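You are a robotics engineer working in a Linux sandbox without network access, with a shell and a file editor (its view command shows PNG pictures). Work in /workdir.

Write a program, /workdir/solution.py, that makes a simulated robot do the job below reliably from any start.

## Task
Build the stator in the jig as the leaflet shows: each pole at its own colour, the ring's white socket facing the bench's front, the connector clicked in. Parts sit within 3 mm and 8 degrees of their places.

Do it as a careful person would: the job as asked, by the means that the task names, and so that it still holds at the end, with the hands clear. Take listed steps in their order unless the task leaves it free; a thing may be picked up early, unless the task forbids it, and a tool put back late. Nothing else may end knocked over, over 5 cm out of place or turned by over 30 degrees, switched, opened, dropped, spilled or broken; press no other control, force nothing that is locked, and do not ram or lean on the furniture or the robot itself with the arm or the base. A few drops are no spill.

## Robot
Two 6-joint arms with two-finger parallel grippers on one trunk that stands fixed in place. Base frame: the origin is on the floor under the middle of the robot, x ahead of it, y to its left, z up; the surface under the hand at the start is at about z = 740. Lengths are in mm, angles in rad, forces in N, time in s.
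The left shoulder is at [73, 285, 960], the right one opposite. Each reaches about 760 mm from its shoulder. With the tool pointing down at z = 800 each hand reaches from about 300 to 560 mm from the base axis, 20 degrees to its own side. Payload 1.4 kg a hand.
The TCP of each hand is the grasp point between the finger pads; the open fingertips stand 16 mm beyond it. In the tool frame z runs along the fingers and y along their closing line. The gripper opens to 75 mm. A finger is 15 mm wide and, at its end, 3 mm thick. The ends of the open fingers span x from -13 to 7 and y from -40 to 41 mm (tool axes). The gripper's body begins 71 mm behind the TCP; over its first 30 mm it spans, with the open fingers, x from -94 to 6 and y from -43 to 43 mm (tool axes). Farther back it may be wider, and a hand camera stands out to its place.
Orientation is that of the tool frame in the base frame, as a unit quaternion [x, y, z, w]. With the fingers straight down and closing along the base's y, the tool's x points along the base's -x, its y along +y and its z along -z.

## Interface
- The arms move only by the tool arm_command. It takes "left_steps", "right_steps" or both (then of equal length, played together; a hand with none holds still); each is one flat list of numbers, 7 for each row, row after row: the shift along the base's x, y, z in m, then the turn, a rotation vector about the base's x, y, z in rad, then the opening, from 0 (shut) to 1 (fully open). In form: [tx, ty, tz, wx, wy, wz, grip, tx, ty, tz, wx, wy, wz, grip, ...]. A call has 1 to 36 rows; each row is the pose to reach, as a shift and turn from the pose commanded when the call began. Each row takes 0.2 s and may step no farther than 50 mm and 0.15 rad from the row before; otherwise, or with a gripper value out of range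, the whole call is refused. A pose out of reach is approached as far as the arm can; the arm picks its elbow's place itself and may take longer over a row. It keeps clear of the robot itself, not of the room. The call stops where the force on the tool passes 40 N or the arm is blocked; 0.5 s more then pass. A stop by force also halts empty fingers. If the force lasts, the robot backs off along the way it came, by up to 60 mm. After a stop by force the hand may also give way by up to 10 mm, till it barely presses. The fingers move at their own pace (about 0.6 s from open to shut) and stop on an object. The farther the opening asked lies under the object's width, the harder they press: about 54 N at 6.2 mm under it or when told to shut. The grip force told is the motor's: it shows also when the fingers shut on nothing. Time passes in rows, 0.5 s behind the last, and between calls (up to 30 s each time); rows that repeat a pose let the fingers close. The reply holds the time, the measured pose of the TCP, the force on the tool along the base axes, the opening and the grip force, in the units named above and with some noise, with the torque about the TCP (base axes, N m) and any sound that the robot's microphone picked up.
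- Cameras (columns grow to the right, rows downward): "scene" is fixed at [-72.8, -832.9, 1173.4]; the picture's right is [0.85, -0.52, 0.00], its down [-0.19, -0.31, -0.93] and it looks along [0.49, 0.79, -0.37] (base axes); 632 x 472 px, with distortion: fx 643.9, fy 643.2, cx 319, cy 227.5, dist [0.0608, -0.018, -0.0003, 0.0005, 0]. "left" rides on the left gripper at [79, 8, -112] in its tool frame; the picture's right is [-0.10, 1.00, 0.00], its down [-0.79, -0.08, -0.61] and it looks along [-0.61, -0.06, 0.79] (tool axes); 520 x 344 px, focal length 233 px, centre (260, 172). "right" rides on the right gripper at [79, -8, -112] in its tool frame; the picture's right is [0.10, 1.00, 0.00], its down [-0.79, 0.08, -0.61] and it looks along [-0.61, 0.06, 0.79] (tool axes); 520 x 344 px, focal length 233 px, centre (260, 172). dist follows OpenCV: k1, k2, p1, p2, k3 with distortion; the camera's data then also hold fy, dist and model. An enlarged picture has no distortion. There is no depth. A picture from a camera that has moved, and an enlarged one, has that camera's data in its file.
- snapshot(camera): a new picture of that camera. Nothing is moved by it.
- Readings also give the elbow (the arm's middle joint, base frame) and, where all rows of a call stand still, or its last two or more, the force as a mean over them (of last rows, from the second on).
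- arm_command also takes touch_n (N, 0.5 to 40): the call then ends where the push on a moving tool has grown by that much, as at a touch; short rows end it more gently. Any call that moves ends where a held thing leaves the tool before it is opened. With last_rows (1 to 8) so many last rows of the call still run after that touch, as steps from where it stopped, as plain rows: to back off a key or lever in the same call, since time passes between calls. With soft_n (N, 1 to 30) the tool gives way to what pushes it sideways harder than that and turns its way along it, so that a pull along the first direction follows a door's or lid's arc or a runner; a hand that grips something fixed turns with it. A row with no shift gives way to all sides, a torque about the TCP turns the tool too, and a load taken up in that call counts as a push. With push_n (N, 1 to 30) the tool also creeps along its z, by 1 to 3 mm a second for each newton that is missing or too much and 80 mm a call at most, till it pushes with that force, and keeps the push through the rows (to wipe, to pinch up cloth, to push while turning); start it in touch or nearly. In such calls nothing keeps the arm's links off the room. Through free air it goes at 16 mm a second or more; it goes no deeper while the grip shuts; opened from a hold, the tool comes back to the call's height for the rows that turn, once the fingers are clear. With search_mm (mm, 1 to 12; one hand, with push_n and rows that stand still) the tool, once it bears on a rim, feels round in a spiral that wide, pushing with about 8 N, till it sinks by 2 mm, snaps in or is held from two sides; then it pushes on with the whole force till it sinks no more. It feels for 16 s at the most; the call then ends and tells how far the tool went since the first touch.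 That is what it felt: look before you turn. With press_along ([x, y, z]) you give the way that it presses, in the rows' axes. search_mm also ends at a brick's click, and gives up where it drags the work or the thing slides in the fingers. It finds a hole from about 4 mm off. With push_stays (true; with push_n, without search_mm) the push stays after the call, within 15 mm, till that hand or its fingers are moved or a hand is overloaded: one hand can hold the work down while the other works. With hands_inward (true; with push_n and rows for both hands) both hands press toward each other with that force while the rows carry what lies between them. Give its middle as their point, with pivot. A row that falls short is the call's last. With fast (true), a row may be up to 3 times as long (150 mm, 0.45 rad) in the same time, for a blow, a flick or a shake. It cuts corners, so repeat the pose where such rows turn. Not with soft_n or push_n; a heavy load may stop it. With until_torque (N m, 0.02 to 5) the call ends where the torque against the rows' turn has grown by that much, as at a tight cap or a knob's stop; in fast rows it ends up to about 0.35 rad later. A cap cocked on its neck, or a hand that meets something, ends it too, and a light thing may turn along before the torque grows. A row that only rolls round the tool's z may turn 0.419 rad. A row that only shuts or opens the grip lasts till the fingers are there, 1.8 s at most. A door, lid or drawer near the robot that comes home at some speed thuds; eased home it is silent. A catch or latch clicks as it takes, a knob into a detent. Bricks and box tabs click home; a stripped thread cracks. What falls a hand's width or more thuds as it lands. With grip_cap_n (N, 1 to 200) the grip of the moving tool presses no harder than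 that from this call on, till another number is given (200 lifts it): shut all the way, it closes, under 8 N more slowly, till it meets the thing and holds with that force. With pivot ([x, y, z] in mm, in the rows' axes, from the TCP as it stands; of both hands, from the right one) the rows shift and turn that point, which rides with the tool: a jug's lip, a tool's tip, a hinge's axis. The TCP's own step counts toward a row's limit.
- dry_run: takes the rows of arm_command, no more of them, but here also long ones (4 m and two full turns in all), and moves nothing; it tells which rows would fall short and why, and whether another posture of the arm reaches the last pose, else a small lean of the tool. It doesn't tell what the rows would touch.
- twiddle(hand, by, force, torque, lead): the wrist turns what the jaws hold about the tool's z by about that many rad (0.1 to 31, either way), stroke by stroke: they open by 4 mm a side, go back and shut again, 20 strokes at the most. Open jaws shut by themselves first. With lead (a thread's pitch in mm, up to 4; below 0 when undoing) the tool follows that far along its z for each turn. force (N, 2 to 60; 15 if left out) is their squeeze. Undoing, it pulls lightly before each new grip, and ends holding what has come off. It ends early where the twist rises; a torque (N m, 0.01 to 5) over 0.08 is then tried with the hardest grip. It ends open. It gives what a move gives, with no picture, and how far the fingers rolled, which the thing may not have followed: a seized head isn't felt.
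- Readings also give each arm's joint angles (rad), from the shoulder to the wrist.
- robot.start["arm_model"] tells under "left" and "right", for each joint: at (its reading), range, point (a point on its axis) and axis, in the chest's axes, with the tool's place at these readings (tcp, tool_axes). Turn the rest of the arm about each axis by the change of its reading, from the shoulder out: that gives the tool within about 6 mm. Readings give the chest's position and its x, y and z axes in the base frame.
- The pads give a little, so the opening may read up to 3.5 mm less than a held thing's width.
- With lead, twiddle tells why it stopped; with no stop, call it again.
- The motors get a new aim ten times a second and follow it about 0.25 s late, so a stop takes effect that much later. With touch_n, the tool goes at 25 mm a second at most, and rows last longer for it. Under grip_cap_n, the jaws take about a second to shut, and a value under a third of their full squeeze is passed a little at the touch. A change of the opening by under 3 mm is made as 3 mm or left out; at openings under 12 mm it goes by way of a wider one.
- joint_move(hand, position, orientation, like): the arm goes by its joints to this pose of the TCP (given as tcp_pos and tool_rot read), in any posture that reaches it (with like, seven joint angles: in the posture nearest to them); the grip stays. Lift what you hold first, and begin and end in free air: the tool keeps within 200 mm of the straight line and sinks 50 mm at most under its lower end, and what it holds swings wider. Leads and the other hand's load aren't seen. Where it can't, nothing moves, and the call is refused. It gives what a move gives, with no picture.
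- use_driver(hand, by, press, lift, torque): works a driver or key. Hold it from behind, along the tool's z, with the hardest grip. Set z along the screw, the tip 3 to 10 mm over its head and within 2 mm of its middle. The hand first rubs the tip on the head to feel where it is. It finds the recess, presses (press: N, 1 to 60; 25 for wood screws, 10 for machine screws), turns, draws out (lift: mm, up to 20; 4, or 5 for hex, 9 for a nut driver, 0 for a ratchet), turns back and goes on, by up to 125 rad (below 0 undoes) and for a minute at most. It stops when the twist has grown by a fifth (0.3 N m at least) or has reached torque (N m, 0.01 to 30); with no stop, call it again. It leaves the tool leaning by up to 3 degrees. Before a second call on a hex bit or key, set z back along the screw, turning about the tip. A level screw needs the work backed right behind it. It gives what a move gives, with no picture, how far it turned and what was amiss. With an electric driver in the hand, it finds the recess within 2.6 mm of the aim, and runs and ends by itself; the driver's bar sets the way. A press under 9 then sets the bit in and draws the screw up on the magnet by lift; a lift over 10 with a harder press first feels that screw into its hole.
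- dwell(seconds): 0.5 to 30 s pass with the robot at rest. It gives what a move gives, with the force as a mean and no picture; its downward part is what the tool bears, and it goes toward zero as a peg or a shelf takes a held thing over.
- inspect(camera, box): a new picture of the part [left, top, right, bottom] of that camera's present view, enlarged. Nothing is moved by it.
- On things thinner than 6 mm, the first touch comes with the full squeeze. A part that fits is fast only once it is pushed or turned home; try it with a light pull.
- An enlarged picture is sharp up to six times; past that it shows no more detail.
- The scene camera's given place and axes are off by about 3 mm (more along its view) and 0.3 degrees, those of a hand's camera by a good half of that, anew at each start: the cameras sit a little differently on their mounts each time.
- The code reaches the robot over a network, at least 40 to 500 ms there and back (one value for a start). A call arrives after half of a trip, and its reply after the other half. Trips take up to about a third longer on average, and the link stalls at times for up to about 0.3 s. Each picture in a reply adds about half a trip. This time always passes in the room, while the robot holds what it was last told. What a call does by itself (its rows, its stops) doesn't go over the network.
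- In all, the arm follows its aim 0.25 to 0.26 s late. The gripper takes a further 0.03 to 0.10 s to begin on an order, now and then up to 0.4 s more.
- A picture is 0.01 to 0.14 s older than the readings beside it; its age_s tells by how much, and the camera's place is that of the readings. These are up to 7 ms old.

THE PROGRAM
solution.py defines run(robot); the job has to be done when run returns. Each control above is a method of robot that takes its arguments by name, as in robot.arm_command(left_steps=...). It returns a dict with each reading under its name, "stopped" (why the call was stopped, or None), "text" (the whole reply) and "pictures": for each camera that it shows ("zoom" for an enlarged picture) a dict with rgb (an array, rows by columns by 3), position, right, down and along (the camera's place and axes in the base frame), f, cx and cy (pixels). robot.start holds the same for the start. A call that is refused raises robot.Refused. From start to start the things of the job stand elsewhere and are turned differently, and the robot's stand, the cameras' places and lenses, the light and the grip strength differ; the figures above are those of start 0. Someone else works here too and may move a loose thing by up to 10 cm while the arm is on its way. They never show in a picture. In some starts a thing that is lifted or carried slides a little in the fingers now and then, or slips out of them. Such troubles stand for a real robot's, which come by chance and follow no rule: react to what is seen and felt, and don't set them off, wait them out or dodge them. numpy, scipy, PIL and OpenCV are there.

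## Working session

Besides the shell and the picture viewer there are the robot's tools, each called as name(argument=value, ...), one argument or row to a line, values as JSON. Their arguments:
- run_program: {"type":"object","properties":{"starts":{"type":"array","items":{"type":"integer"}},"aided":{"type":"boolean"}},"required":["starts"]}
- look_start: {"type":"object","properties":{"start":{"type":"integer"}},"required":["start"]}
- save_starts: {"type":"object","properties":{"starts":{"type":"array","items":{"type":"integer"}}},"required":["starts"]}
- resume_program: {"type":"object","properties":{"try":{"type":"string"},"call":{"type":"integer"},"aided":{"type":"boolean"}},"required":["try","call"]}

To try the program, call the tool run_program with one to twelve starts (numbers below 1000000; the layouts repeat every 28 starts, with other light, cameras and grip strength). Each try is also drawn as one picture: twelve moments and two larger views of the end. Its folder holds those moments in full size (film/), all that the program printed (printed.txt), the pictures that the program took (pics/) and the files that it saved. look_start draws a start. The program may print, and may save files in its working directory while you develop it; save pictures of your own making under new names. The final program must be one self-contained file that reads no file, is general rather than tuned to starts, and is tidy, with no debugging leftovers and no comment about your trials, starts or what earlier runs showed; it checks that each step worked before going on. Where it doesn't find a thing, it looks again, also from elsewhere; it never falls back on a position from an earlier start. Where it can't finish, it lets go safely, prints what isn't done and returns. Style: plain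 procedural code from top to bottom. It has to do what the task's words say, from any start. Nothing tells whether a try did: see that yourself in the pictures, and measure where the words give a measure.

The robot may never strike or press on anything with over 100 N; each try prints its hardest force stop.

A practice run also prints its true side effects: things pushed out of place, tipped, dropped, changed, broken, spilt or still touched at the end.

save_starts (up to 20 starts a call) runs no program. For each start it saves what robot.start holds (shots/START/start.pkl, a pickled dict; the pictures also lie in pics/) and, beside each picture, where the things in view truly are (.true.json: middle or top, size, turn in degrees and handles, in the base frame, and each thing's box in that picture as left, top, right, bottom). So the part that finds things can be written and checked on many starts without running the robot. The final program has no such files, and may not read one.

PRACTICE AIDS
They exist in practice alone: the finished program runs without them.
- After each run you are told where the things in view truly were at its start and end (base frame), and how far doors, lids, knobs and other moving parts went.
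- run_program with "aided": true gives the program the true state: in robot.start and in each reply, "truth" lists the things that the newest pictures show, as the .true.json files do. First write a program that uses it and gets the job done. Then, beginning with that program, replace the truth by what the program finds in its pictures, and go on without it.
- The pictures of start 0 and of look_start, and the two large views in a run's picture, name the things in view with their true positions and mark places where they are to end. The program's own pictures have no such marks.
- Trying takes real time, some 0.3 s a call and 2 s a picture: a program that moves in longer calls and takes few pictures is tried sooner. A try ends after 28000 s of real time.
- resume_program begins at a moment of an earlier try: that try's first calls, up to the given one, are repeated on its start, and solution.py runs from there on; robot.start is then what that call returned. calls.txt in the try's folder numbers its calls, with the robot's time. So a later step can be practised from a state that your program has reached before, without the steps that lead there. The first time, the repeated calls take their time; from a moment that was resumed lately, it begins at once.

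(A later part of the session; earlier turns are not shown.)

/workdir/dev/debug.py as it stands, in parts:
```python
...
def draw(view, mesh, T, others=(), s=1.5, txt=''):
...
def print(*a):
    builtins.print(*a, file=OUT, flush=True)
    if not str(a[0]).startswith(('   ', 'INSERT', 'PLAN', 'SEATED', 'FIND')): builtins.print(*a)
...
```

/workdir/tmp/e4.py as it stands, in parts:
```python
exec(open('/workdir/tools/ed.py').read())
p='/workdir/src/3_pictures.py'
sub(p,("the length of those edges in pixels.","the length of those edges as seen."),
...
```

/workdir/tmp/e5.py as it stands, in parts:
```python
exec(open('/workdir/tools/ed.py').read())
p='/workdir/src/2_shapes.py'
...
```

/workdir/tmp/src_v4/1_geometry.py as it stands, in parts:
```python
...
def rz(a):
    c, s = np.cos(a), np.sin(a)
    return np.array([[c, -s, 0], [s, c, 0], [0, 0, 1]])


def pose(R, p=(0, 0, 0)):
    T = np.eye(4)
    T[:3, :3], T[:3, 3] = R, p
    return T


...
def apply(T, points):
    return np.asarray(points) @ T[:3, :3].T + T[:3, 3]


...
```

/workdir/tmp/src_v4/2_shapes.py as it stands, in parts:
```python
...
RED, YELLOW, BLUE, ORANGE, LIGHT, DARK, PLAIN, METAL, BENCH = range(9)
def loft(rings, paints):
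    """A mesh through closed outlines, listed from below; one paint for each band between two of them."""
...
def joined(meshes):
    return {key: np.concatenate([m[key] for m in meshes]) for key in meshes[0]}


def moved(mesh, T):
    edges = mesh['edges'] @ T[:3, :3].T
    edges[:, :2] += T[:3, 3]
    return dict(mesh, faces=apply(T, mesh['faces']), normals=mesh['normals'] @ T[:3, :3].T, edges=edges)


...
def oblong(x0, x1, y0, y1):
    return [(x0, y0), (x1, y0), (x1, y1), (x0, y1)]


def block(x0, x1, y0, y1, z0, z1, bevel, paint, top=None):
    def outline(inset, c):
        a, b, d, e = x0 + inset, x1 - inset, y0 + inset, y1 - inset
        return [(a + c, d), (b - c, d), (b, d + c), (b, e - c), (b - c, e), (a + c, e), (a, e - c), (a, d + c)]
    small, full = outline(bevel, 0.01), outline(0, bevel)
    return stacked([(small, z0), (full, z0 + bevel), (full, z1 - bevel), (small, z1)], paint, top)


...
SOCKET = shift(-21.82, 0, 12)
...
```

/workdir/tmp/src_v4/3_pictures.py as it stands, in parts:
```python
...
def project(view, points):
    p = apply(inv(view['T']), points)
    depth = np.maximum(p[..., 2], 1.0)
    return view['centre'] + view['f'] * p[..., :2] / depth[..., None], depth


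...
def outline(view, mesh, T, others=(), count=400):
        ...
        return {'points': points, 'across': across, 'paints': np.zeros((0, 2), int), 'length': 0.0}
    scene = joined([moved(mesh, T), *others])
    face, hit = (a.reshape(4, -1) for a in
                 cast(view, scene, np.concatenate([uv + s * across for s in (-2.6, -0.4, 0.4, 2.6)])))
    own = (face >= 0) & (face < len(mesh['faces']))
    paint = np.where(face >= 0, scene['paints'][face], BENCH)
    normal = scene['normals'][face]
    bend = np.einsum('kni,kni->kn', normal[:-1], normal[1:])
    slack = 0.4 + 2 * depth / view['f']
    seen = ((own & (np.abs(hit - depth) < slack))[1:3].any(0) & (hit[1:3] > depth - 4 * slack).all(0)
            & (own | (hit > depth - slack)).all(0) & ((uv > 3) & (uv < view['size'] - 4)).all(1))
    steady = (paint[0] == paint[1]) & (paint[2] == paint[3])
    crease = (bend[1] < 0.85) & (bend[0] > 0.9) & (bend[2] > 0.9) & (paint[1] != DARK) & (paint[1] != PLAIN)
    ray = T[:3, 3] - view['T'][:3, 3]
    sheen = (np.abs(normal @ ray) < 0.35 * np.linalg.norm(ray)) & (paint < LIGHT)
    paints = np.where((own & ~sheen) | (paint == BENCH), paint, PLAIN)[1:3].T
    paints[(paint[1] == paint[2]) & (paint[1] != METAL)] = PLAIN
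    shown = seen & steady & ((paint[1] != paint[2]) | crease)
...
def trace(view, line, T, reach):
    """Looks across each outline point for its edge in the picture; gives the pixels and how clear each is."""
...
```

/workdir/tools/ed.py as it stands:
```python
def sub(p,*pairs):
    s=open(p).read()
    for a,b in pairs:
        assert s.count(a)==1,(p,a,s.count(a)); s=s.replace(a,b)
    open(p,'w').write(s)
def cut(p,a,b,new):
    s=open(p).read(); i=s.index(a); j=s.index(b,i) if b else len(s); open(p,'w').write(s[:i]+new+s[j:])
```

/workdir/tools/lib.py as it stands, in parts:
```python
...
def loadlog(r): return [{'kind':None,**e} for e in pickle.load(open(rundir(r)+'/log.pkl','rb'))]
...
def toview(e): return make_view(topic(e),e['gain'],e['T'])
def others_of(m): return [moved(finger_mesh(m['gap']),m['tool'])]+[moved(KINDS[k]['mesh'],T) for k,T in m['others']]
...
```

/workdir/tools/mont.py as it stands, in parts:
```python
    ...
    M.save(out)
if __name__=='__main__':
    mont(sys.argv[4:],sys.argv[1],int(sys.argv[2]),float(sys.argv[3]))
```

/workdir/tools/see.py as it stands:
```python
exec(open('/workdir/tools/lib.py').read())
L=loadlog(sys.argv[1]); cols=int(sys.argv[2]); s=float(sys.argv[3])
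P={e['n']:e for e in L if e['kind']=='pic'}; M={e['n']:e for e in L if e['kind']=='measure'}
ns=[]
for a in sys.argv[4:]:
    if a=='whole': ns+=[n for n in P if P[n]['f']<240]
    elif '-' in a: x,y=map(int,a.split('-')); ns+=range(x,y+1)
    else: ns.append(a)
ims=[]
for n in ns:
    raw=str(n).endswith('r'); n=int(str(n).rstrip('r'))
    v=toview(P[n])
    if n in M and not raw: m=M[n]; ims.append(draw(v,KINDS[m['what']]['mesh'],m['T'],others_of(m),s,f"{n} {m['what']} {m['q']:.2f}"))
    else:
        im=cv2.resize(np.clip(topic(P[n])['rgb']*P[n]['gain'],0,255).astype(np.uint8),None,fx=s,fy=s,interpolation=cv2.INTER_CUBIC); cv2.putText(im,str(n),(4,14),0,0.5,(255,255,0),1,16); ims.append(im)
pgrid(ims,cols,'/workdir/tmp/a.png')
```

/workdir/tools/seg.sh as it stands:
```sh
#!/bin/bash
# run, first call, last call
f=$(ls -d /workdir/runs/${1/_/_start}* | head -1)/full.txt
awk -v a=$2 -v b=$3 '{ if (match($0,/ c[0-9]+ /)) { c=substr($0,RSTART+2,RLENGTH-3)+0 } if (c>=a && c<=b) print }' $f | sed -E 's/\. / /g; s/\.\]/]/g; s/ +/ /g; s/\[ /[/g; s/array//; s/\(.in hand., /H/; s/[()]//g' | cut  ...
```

View /workdir/tmp/a.png

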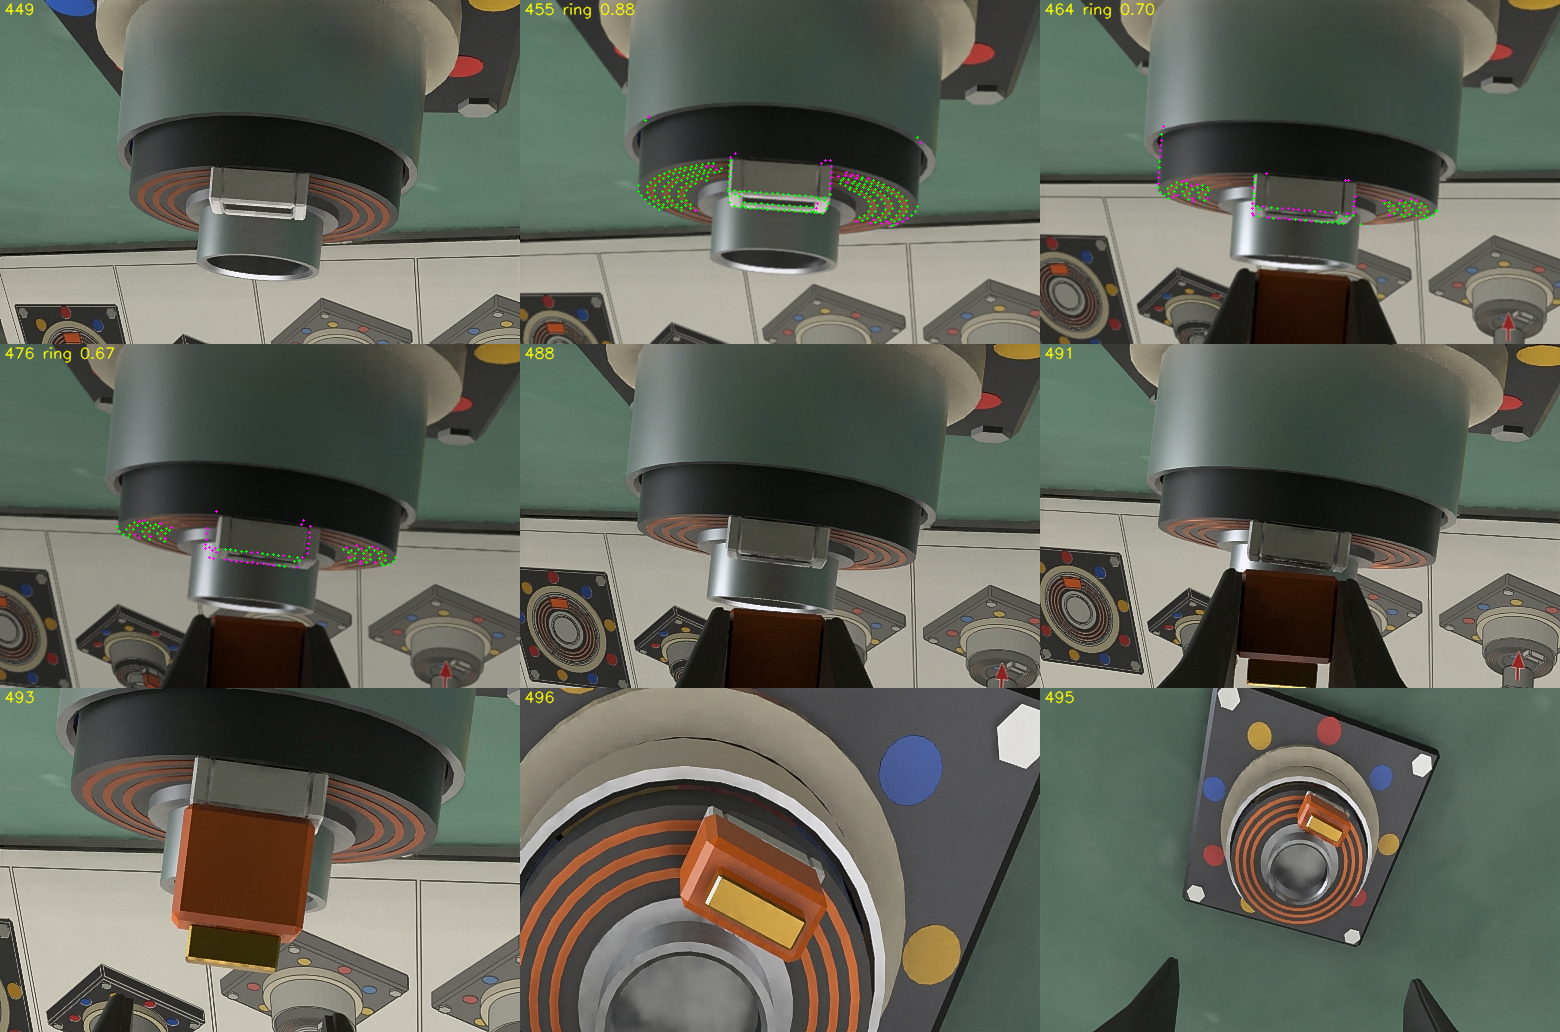

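```bash
cd /workdir && tools/seg.sh 024_29 694 730 130 | grep -v 'tap' | cut -c1-130
```

```text
SEATED c694 connector False released at [0 0 0 0 0 0] now [0 0 0 0 0 0]
FIND c694 again connector [413.94 -150.26 802.97]
 move c695 t=879.8 right rows 6 to [409.67 -151.54 936.94] err [-2 6 -4 -6 -2 -2] [2.18 0.27 -1.65] gap 74.9
 #432 identify jig [436 -150 760] True [0.98]
 #433 identify connector [352 -148 752] True [0.55 0.99 0.57]
FIND c698 found [345.05 -148.78 744.08] [1 -0 0]
PLAN c698 connector [345.05 -148.78 744.08] up [1 -0 0] right bench* [323 -140.66 744.5 ] effort 7.62 z [0 0 -1] [-0 0 -1] q [0.56
 move c699 t=892.0 right rows 20 to [344.52 -147.83 787.6 ] err [-5 3 3 -7 -4 -2] [0.4 -0.82 -1.4 ] gap 33.9
 #434 connector q=0.76 [-0.13 1.46 -0.86 0.18 -0.04 0.07] 
 move c701 t=894.5 right rows 5 to [344.27 -146.09 769.17] err [-2 -3 4 -4 0 0] [0.33 -0.49 0.42] gap 33.9
 #435 connector q=0.73 [0.66 -1.06 -0.29 -0.11 0.09 -0.13] 
 move c703 t=896.7 right rows 4 to [345.37 -145.68 757.23] err [1 -2 -1 -0 -1 1] [0.73 0.97 1 ] gap 33.9
 #436 connector q=0.77 [0.24 0.24 0.06 -0.06 0.06 -0.03] 
 #437 connector q=0.78 [0.19 -0.02 0.01 -0.06 0.09 -0.12] 
 move c708 t=902.8 right rows 4 to [345.75 -146.33 768.04] err [2 5 -6 1 0 0] [0.83 1.05 -0.4 ] gap 18.8
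 #438 connector q=0.40 [-0.1 0.08 0.05 0.11 0.17 -0.02] H[-0.91, -10.05, 13.44]
 #439 connector q=0.90 [-3.87 -2.59 -1.07 0.66 0.51 0.05] H[-1.53, -14.63, 14.57]
 move c711 t=910.6 right rows 29 to [313.78 -129.17 774.59] err [-2 2 -0 0 -5 -3] [-0.21 -0.16 -0.46] gap 18.8
 #440 connector q=0.88 [-0.12 -0.11 0.31 -0.11 -0.23 -0.07] H[-1.38, -14.66, 14.26]
 move c713 t=912.7 right rows 3 to [314.79 -128.04 766.7 ] err [1 4 -2 -4 1 2] [0.63 0.9 -1.11] gap 18.8
 move c714 t=915.1 right rows 7 to [314.58 -129.05 756.22] err [-1 -10 0 7 1 0] [0.42 -0.12 3.42] gap 18.8
 move c716 t=918.6 right rows 5 to [313.78 -129.57 778.7 ] err [0 2 1 1 0 0] [-0.8 -0.51 -0.72] gap 35.8
 #441 connector q=0.81 [-0.9 -0.57 0.7 -0.27 0.48 -0.12] 
PLAN c717 connector [317.58 -132.67 742.63] up [1 -0.01 -0 ] right seat [413.4 -144.79 793.81] effort 7.19 z [0.29 -0.5 -0.82] [0.
 move c718 t=930.0 right rows 30 to [312.86 -123.64 789.38] err [-2 2 -4 3 -4 -0] [0.35 0.19 -0.46] gap 30.8
 #442 connector q=0.85 [1.42 -1.52 2.41 -0.15 -0.06 0.25] 
 move c720 t=932.4 right rows 5 to [313.23 -125.98 770.85] err [-1 -1 2 -0 -5 1] [-0.68 -0.67 -0.47] gap 30.8
 #443 connector q=0.76 [-0.13 0.92 -0.45 -0.04 -0.02 0.15] 
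 move c722 t=934.7 right rows 4 to [313.74 -123.03 758.1 ] err [0 1 -5 1 -6 3] [0 1.36 -0.55] gap 30.8
 #444 connector q=0.76 [-0.11 0.2 0.5 -0.04 -0.03 -0.06] 
 #445 connector q=0.76 [0.3 -0.59 0.03 -0.03 -0.04 -0.12] 
 move c727 t=940.9 right rows 4 to [314.55 -125.14 770.33] err [0 3 -1 -4 0 -2] [0.41 0.52 -1.05] gap 16.3
 #446 connector q=0.78 [0.32 -0.55 0.26 -0 -0 0 ] H[8.23, -0 , 22.99]
 move c730 t=951.5 right rows 42 to [399.69 -142.86 839.45] err [-5 1 0 4 -5 -3] [-0.14 -1.74 -1.31] gap 16.3
 #447 connector q=0.68 [0.69 -0.15 -0.06 -0 0 0 ] H[7.86, 0.04, 23.59]
 #448 jig q=0.97 [1.83 0.86 -1.95 0.29 -0.04 -0.12] 
 #449 ring q=0.86 [5.76 0.16 -0.01 0.05 -0.08 5.96] 
 at #449 [6.44 1.49 27.54 0.59 -0.42 -5.83] 
```

```bash
cd /workdir && python3 tools/see.py 024_29 4 0.75 433 434 437 438 439 440 441 442 444 445 446 447
```

```text
(no output)
```

View /workdir/tmp/a.png

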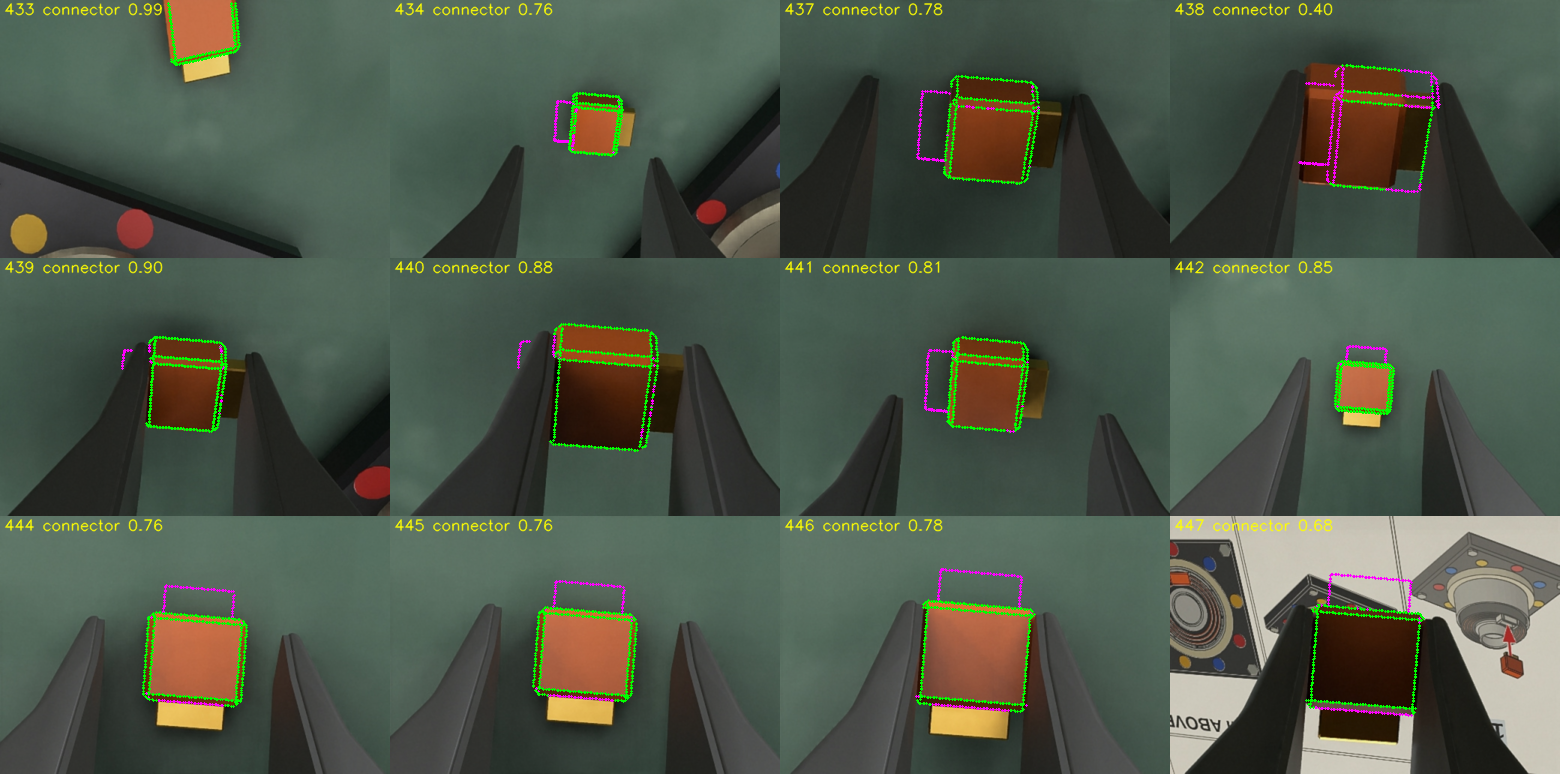

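```bash
cd /workdir && cat > tmp/t1.py <<'E'
exec(open('/workdir/tools/lib.py').read())
def socket_mesh(paint):
    walls = [(2.35, 4.62, -6.35, 6.35), (-4.62, -2.35, -6.35, 6.35), (-4.62, 4.62, 6.35, 8.62), (-4.62, 4.62, -8.62, -6.35)]
    return joined([moved(block(*wall, 0, 6, 0.4, paint), SOCKET) for wall in walls])
SM=socket_mesh(METAL)
def scan(view,T,others):
    line=outline(view,SM,T,others,300)
    turns=np.linspace(-0.2,0.2,81); sc=[]
    if len(line['points'])<5: return turns,0*turns
    lever=np.abs(np.einsum('ni,ni->n',project(view,apply(T@pose(rz(0.01)),line['points']))[0]-project(view,apply(T,line['points']))[0],line['across']))
    for t in turns:
        X=T@pose(rz(t)); px,cl=trace(view,line,X,1)
        sc.append((cl*lever).sum()/lever.sum())
    return turns,np.array(sc)
for r in sys.argv[1:]:
    L=loadlog(r); P={e['n']:e for e in L if e['kind']=='pic'}
    out=[]
    for m in L:
        if m['kind']=='measure' and m['what']=='ring' and 'T0' in m and not m['held'] and m['T'][2,3]>770:
            v=toview(P[m['n']]); t,s=scan(v,m['T'],others_of(m)); k=np.argmax(s); yaw=np.arctan2(m['T'][1,0],m['T'][0,0])
            s2=s[np.abs(t-t[k])>0.04].max()
            ray=m['T'][:3,3]-v['T'][:3,3]; 
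            out.append(f"{m['n']}:{np.degrees(yaw):.0f}>{np.degrees(yaw+t[k]):.1f}({s[k]:.2f}/{s2:.2f},{-ray[2]/np.linalg.norm(ray):.1f})")
    print(r,' '.join(out))
E
python3 tmp/t1.py 024_29 024_3 024_13 024_2
```

```text
024_29 302:-1>-0.7(0.39/0.24,0.9) 339:-8>-4.1(0.32/0.26,0.1) 346:-9>-4.7(0.36/0.27,-0.1) 353:-9>-4.6(0.33/0.30,-0.1) 356:-15>-3.8(0.36/0.22,-0.1) 360:-15>-3.8(0.38/0.25,-0.1) 372:-9>-20.0(-0.00/0.00,0.0) 378:-14>-5.5(0.40/0.34,0.0) 382:-15>-5.9(0.41/0.32,0.0) 385:-15>-6.3(0.43/0.29,0.1) 389:-15>-6.2(0.40/0.23,0.1) 393:-16>-7.2(0.32/0.25,0.1) 396:-16>-7.0(0.35/0.26,0.0) 399:-14>-5.6(0.41/0.32,0.0) 407:-15>-6.3(0.38/0.18,0.1) 410:-15>-6.8(0.33/0.23,0.0) 413:-15>-6.5(0.34/0.25,0.0) 416:-22>-11.2(0.29/0.29,0.0) 449:-9>-9.7(0.48/0.28,0.3) 452:-13>-9.6(0.40/0.37,0.3) 455:-9>-9.6(0.46/0.30,0.3) 458:-9>-9.4(0.43/0.31,0.3) 461:-9>-9.6(0.42/0.28,0.3) 464:-9>-9.4(0.45/0.31,0.2) 467:-13>-9.3(0.44/0.30,0.2) 470:-9>-9.4(0.45/0.28,0.2) 473:-5>-9.5(0.45/0.31,0.2) 476:-5>-9.5(0.45/0.26,0.2) 479:-9>-9.4(0.38/0.28,0.2) 482:-13>-8.6(0.40/0.26,0.2) 485:-9>-9.6(0.44/0.27,0.2) 488:-9>-9.4(0.43/0.27,0.2) 491:-16>-8.9(0.42/0.22,0.2)
024_3 322:3>2.9(0.46/0.20,0.8) 356:3>2.8(0.48/0.23,0.8) 359:3>2.9(0.47/0.21,0.8) 362:3>3.2(0.44/0.23,0.7) 365:3>3.2(0.45/0.23,0.7) 368:3>3.0(0.45/0.26,0.7) 371:3>3.2(0.45/0.27,0.7) 380:3>3.2(0.45/0.25,0.7) 383:3>2.5(0.40/0.27,0.9) 389:10>3.5(0.33/0.23,0.8)
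024_13 316:5>5.2(0.40/0.25,0.7) 354:4>-0.5(0.40/0.39,0.3) 357:4>3.5(0.36/0.33,0.3) 360:4>3.7(0.36/0.30,0.2) 363:-0>3.5(0.35/0.30,0.2) 367:7>3.4(0.46/0.35,0.2) 370:4>3.5(0.35/0.31,0.2) 373:8>3.5(0.44/0.26,0.2) 376:4>4.2(0.32/0.31,0.2) 379:-3>4.5(0.35/0.24,0.2) 382:4>3.8(0.45/0.33,0.2) 385:-2>3.6(0.41/0.26,0.2) 388:3>3.7(0.37/0.32,0.2) 391:4>3.5(0.39/0.25,0.2) 394:4>3.4(0.31/0.28,0.2) 405:5>4.7(0.49/0.28,0.7) 408:2>4.6(0.41/0.24,0.9)
024_2 322:-1>-1.2(0.40/0.21,0.7) 362:-1>-1.2(0.37/0.28,0.3) 365:-5>-0.4(0.28/0.25,0.3) 368:-1>-1.3(0.37/0.22,0.2) 371:-1>-1.2(0.33/0.28,0.2) 374:3>-1.2(0.42/0.27,0.2) 377:1>-0.8(0.28/0.25,0.2) 380:-0>-0.6(0.30/0.27,0.2) 383:-7>-6.3(0.33/0.26,0.2) 386:0>0.4(0.32/0.29,0.2) 390:0>0.1(0.39/0.28,0.2) 393:0>-0.8(0.37/0.29,0.3) 397:5>-0.6(0.34/0.21,0.3) 400:-1>-0.9(0.28/0.28,0.3) 404:-0>-0.8(0.33/0.27,0.3) 407:4>-0.5(0.41/0.25,0.3) 416:-1>-0.6(0.40/0.29,0.7) 419:-1>-0.5(0.41/0.26,0.9)
```

```bash
cd /workdir && cat > tmp/t2.py <<'E'
exec(open('/workdir/tmp/t1.py').read().split('for r in')[0])
ims=[]
for r,ns in (('024_13',(354,376)),('024_2',(365,383)),('024_29',(452,353))):
    L=loadlog(r); P={e['n']:e for e in L if e['kind']=='pic'}; M={e['n']:e for e in L if e['kind']=='measure'}
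    for n in ns:
        m=M[n]; v=toview(P[n]); im=draw(v,SM,m['T'],others_of(m),2.5,str(n)); c=(project(v,apply(m['T']@SOCKET,(0,0,3)))[0]*2.5).astype(int)
        ims.append(np.ascontiguousarray(im[c[1]-120:c[1]+120,c[0]-260:c[0]+260]))
pgrid(ims,3,'/workdir/tmp/a.png')
E
python3 tmp/t2.py
```

```text
(no output)
```

View /workdir/tmp/a.png

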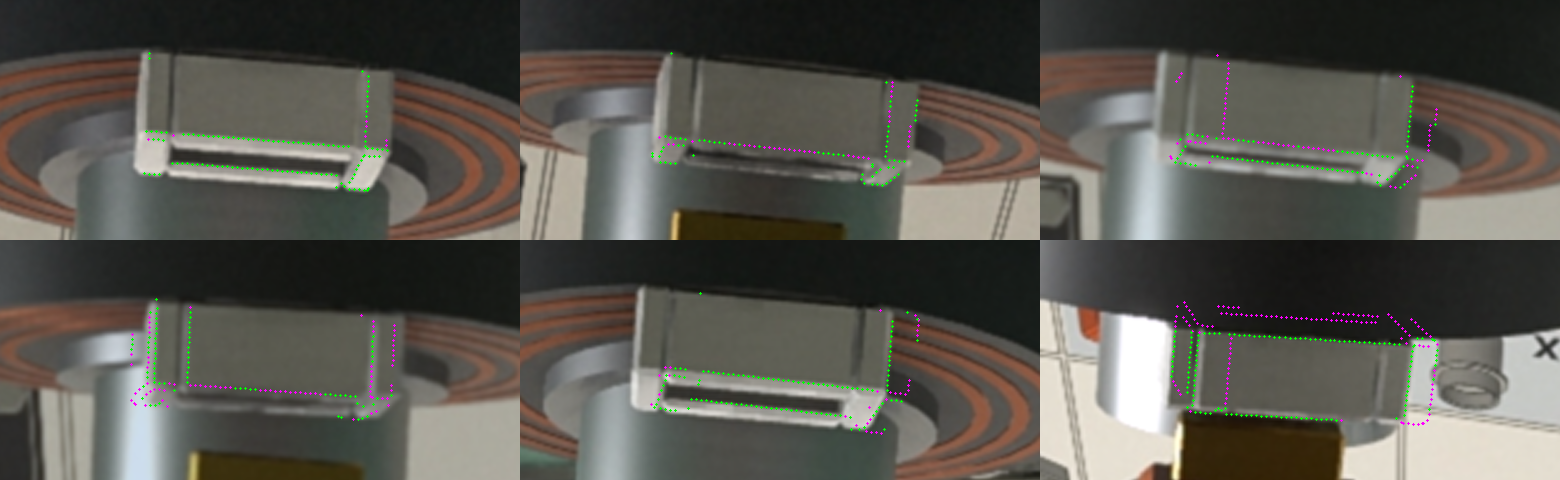

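```bash
cd /workdir && python3 - <<'E'
exec(open('tools/ed.py').read())
sub('src/3_pictures.py',("""    slack = 0.4 + 2 * depth / view['f']
""","""    slack = (0.4 + 2 * depth / view['f']) * np.where(own & (own[1] != own[2]), 10, 1)
"""),("""(hit[1:3] > depth - 4 * slack).all(0)""","""(hit > depth - 4 * slack)[1:3].all(0)"""))
E
python3 tmp/t1.py 024_29 024_13 024_2 | cut -c1-1500; python3 tmp/t2.py
```

```text
024_29 302:-1>-0.7(0.39/0.24,0.9) 339:-8>-4.1(0.32/0.26,0.1) 346:-9>-4.7(0.36/0.27,-0.1) 353:-9>-4.6(0.33/0.30,-0.1) 356:-15>-3.8(0.35/0.22,-0.1) 360:-15>-3.8(0.38/0.25,-0.1) 372:-9>-20.0(-0.00/0.00,0.0) 378:-14>-5.5(0.39/0.33,0.0) 382:-15>-5.9(0.44/0.25,0.0) 385:-15>-6.3(0.45/0.24,0.1) 389:-15>-6.8(0.40/0.22,0.1) 393:-16>-7.2(0.32/0.25,0.1) 396:-16>-7.0(0.35/0.26,0.0) 399:-14>-5.6(0.40/0.32,0.0) 407:-15>-6.6(0.39/0.20,0.1) 410:-15>-6.8(0.33/0.23,0.0) 413:-15>-6.5(0.34/0.25,0.0) 416:-22>-11.2(0.29/0.29,0.0) 449:-9>-9.7(0.48/0.28,0.3) 452:-13>-8.7(0.42/0.32,0.3) 455:-9>-9.6(0.46/0.30,0.3) 458:-9>-9.6(0.42/0.30,0.3) 461:-9>-9.6(0.42/0.28,0.3) 464:-9>-9.4(0.45/0.30,0.2) 467:-13>-9.3(0.43/0.24,0.2) 470:-9>-9.4(0.45/0.28,0.2) 473:-5>-9.5(0.45/0.31,0.2) 476:-5>-9.5(0.45/0.26,0.2) 479:-9>-9.4(0.39/0.28,0.2) 482:-13>-8.6(0.41/0.24,0.2) 485:-9>-9.6(0.44/0.27,0.2) 488:-9>-9.4(0.43/0.27,0.2) 491:-16>-8.9(0.43/0.22,0.2)
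024_13 316:5>5.2(0.40/0.25,0.7) 354:4>3.5(0.40/0.38,0.3) 357:4>3.5(0.36/0.33,0.3) 360:4>3.7(0.36/0.30,0.2) 363:-0>3.5(0.38/0.26,0.2) 367:7>3.4(0.46/0.33,0.2) 370:4>3.5(0.35/0.31,0.2) 373:8>3.5(0.44/0.26,0.2) 376:4>4.2(0.32/0.31,0.2) 379:-3>4.5(0.35/0.24,0.2) 382:4>3.8(0.45/0.33,0.2) 385:-2>3.6(0.41/0.26,0.2) 388:3>3.7(0.37/0.32,0.2) 391:4>3.5(0.39/0.25,0.2) 394:4>3.4(0.31/0.28,0.2) 405:5>4.7(0.49/0.28,0.7) 408:2>4.6(0.41/0.24,0.9)
024_2 322:-1>-1.2(0.40/0.21,0.7) 362:-1>-1.2(0.36/0.26,0.3) 365:-5>-0.4(0.28/0.24,0.3) 368:-1>-1.3(0.37/0.22,0.2) 371:-1>-1.2(0.34/0.28,0.2) 374:3>-1.2(0.42/0.27,0.2) 377:1>0.3(0.28/0.26,0.2) 380:-0>-0.6(0.29/0.26,0.2) 383:-7>-6.3(0.33/0.26,0.2) 386:0>0.4(0.32/0.27,0.2) 390:0>0.1(0.39/0.26,0.2) 393:0>-0.8(0.37/0.29,0.3) 397:5>-0.6(0.34/0.21,0.3) 400:-1>-0.9(0.28/0.27,0.3) 404:-0>-0.8(0.31/0.26,0.3) 407:4>-0.5(0.41/0.25,0.3) 416:-1>-0.6(0.40/0.29,0.7) 419:-1>-0.5(0.41/0.26,0.9)
```

View /workdir/tmp/a.png

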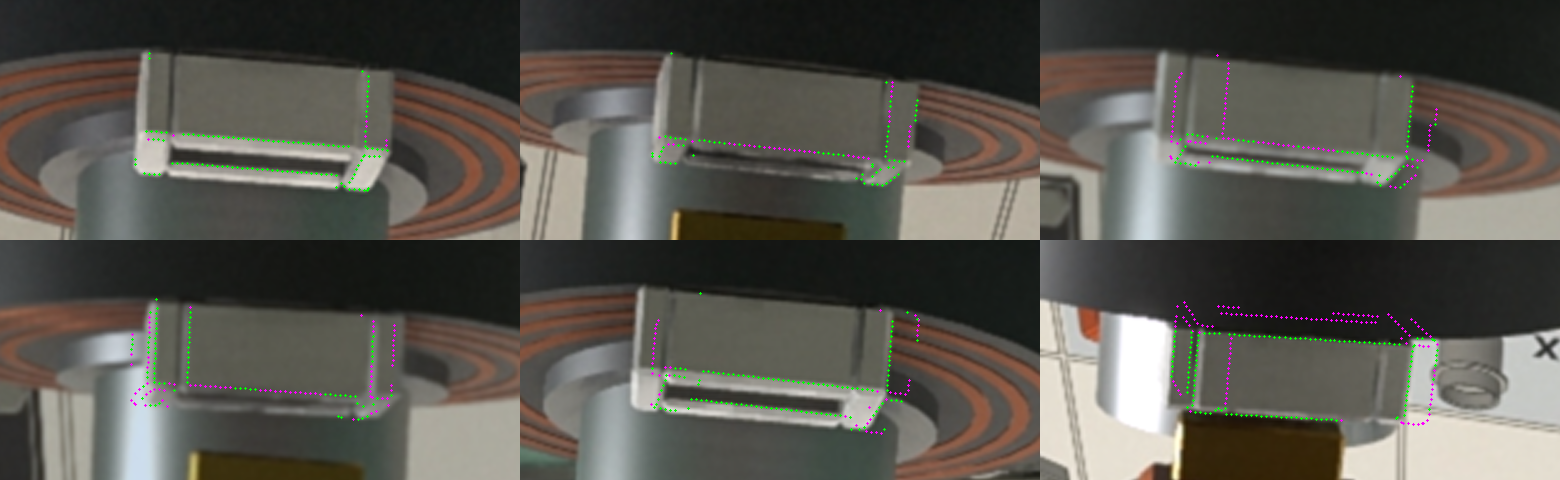

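```bash
cd /workdir && cp tmp/src_v4/3_pictures.py src/ && cat > tmp/t3.py <<'E'
exec(open('/workdir/tools/lib.py').read())
def socket(paint):
    out,inn=oblong(-4.5,4.5,-8.55,8.55),oblong(-2.45,2.45,-6.45,6.45)
    return moved(loft([np.c_[o,np.full(4,z)] for o,z in ((out,0),(out,5.9),(inn,5.9),(inn,0))],[paint]*3),SOCKET)
SM=socket(LIGHT)
def scan(view,T,others,mode):
    line=outline(view,SM,T,others,300); line['paints'][:]=METAL
    turns=np.linspace(-0.2,0.2,81); sc=[]
    if len(line['points'])<5: return turns,0*turns
    lever=np.abs(np.einsum('ni,ni->n',project(view,apply(T@pose(rz(0.01)),line['points']))[0]-project(view,apply(T,line['points']))[0],line['across']))
    if mode&1: lever=lever*0+1
    if mode&2: view=dict(view,rgb=np.repeat(view['rgb'].min(2,keepdims=True),3,2))
    for t in turns:
        X=T@pose(rz(t)); px,cl=trace(view,line,X,1)
        sc.append((cl*lever).sum()/lever.sum())
    return turns,np.convolve(sc,[.25,.5,.25],'same')
if __name__=='__main__':
  for r in sys.argv[1:]:
    L=loadlog(r); P={e['n']:e for e in L if e['kind']=='pic'}
    for mode in range(4):
      out=[]
      for m in L:
        if m['kind']=='measure' and m['what']=='ring' and 'T0' in m and not m['held'] and m['T'][2,3]>770:
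            v=toview(P[m['n']]); ray=m['T'][:3,3]-v['T'][:3,3]
            if -ray[2]/np.linalg.norm(ray)<0.15: continue
            t,s=scan(v,m['T'],others_of(m),mode); k=np.argmax(s); yaw=np.arctan2(m['T'][1,0],m['T'][0,0])
            s2=s[np.abs(t-t[k])>0.04].max()
            out.append((np.degrees(yaw+t[k]),s[k]/s2))
      o=np.array(out); print(r,mode,np.percentile(o[:,0],[0,20,50,80,100]),'margin',np.percentile(o[:,1],[0,20,50]))
E
python3 tmp/t3.py 024_29 024_13 024_2 024_3 024_4 024_7 024_12
```

```text
024_29 0 [-9.49 -9.39 -9.24 -9.04 -1.31] margin [1.08 1.48 1.71]
024_29 1 [-9.49 -9.39 -9.24 -9.04 -1.31] margin [1.1  1.27 1.3 ]
024_29 2 [-9.49 -9.39 -9.29 -9.07 -1.31] margin [1.13 1.48 1.73]
024_29 3 [-9.49 -9.39 -9.24 -9.03 -1.31] margin [1.1  1.27 1.3 ]
024_13 0 [3.31 3.63 3.72 3.8  5.2 ] margin [1.09 1.26 1.58]
024_13 1 [3.31 3.64 3.78 4.2  5.2 ] margin [1.1  1.17 1.26]
024_13 2 [3.31 3.63 3.78 3.92 5.2 ] margin [1.08 1.3  1.57]
024_13 3 [3.31 3.64 3.78 4.25 5.2 ] margin [1.09 1.17 1.26]
024_2 0 [-7.46 -1.21 -0.75 -0.49 -0.18] margin [1.13 1.36 1.59]
024_2 1 [-11.48  -1.21  -0.65  -0.45   5.15] margin [1.   1.18 1.24]
024_2 2 [-7.46 -1.13 -0.75 -0.45 -0.18] margin [1.09 1.32 1.59]
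024_2 3 [-11.48  -1.26  -0.75  -0.45  -0.18] margin [1.02 1.17 1.22]
024_3 0 [2.65 3.08 3.17 3.23 3.83] margin [1.08 1.48 1.73]
024_3 1 [-2.01 -1.41  2.94  3.14  3.2 ] margin [1.   1.02 1.14]
024_3 2 [2.65 3.08 3.17 3.23 3.83] margin [1.14 1.49 1.71]
024_3 3 [-2.14  2.08  3.12  3.2   8.02] margin [1.03 1.07 1.16]
024_4 0 [2.28 2.8  4.03 4.21 4.25] margin [1.55 1.78 2.01]
024_4 1 [-1.44  1.75  4.03  4.21  4.25] margin [1.05 1.17 1.29]
024_4 2 [2.28 2.8  4.17 4.22 4.25] margin [1.54 1.93 2.06]
024_4 3 [-2.59  1.75  4.03  4.21  4.25] margin [1.02 1.15 1.29]
024_7 0 [-3.27 -2.97 -2.93 -2.6  -2.24] margin [1.37 1.48 1.85]
024_7 1 [-8.28 -3.22 -2.79 -2.37  1.89] margin [1.06 1.2  1.22]
024_7 2 [-3.55 -2.97 -2.93 -2.77 -2.24] margin [1.39 1.56 1.86]
024_7 3 [-8.28 -3.21 -2.93 -2.43  1.89] margin [1.01 1.2  1.22]
024_12 0 [-0.38  0.45  0.8   1.35  7.28] margin [1.06 1.36 1.47]
024_12 1 [-4.54  0.56  0.94  1.39  5.47] margin [1.   1.12 1.23]
024_12 2 [-0.38  0.41  0.78  1.11  7.28] margin [1.08 1.3  1.51]
024_12 3 [-4.54  0.56  0.83  1.39  4.04] margin [1.   1.11 1.23]
```

```bash
cd /workdir && cat > tmp/t2.py <<'E'
__name__='x'
exec(open('/workdir/tmp/t3.py').read())
ims=[]
for r in ('024_13','024_2','024_12','024_29'):
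    L=loadlog(r); P={e['n']:e for e in L if e['kind']=='pic'}
    for m in L:
        if m['kind']=='measure' and m['what']=='ring' and 'T0' in m and not m['held'] and m['T'][2,3]>770:
            v=toview(P[m['n']]); ray=m['T'][:3,3]-v['T'][:3,3]
            if -ray[2]/np.linalg.norm(ray)<0.15: continue
            t,s=scan(v,m['T'],others_of(m),0); k=np.argmax(s)
            if s[k]/s[np.abs(t-t[k])>0.04].max()<1.2:
                im=draw(v,SM,m['T'],others_of(m),2.5); c=(project(v,apply(m['T']@SOCKET,(0,0,3)))[0]*2.5).astype(int)
                im=np.ascontiguousarray(np.pad(im,((300,300),(300,300),(0,0)))[c[1]+200:c[1]+400,c[0]+100:c[0]+500]); cv2.putText(im,f"{r} {m['n']} {np.degrees(t[k]):.1f}",(4,14),0,.5,(255,255,0)); ims.append(im)
pgrid(ims,4,'/workdir/tmp/a.png')
E
python3 tmp/t2.py
```

```text
(no output)
```

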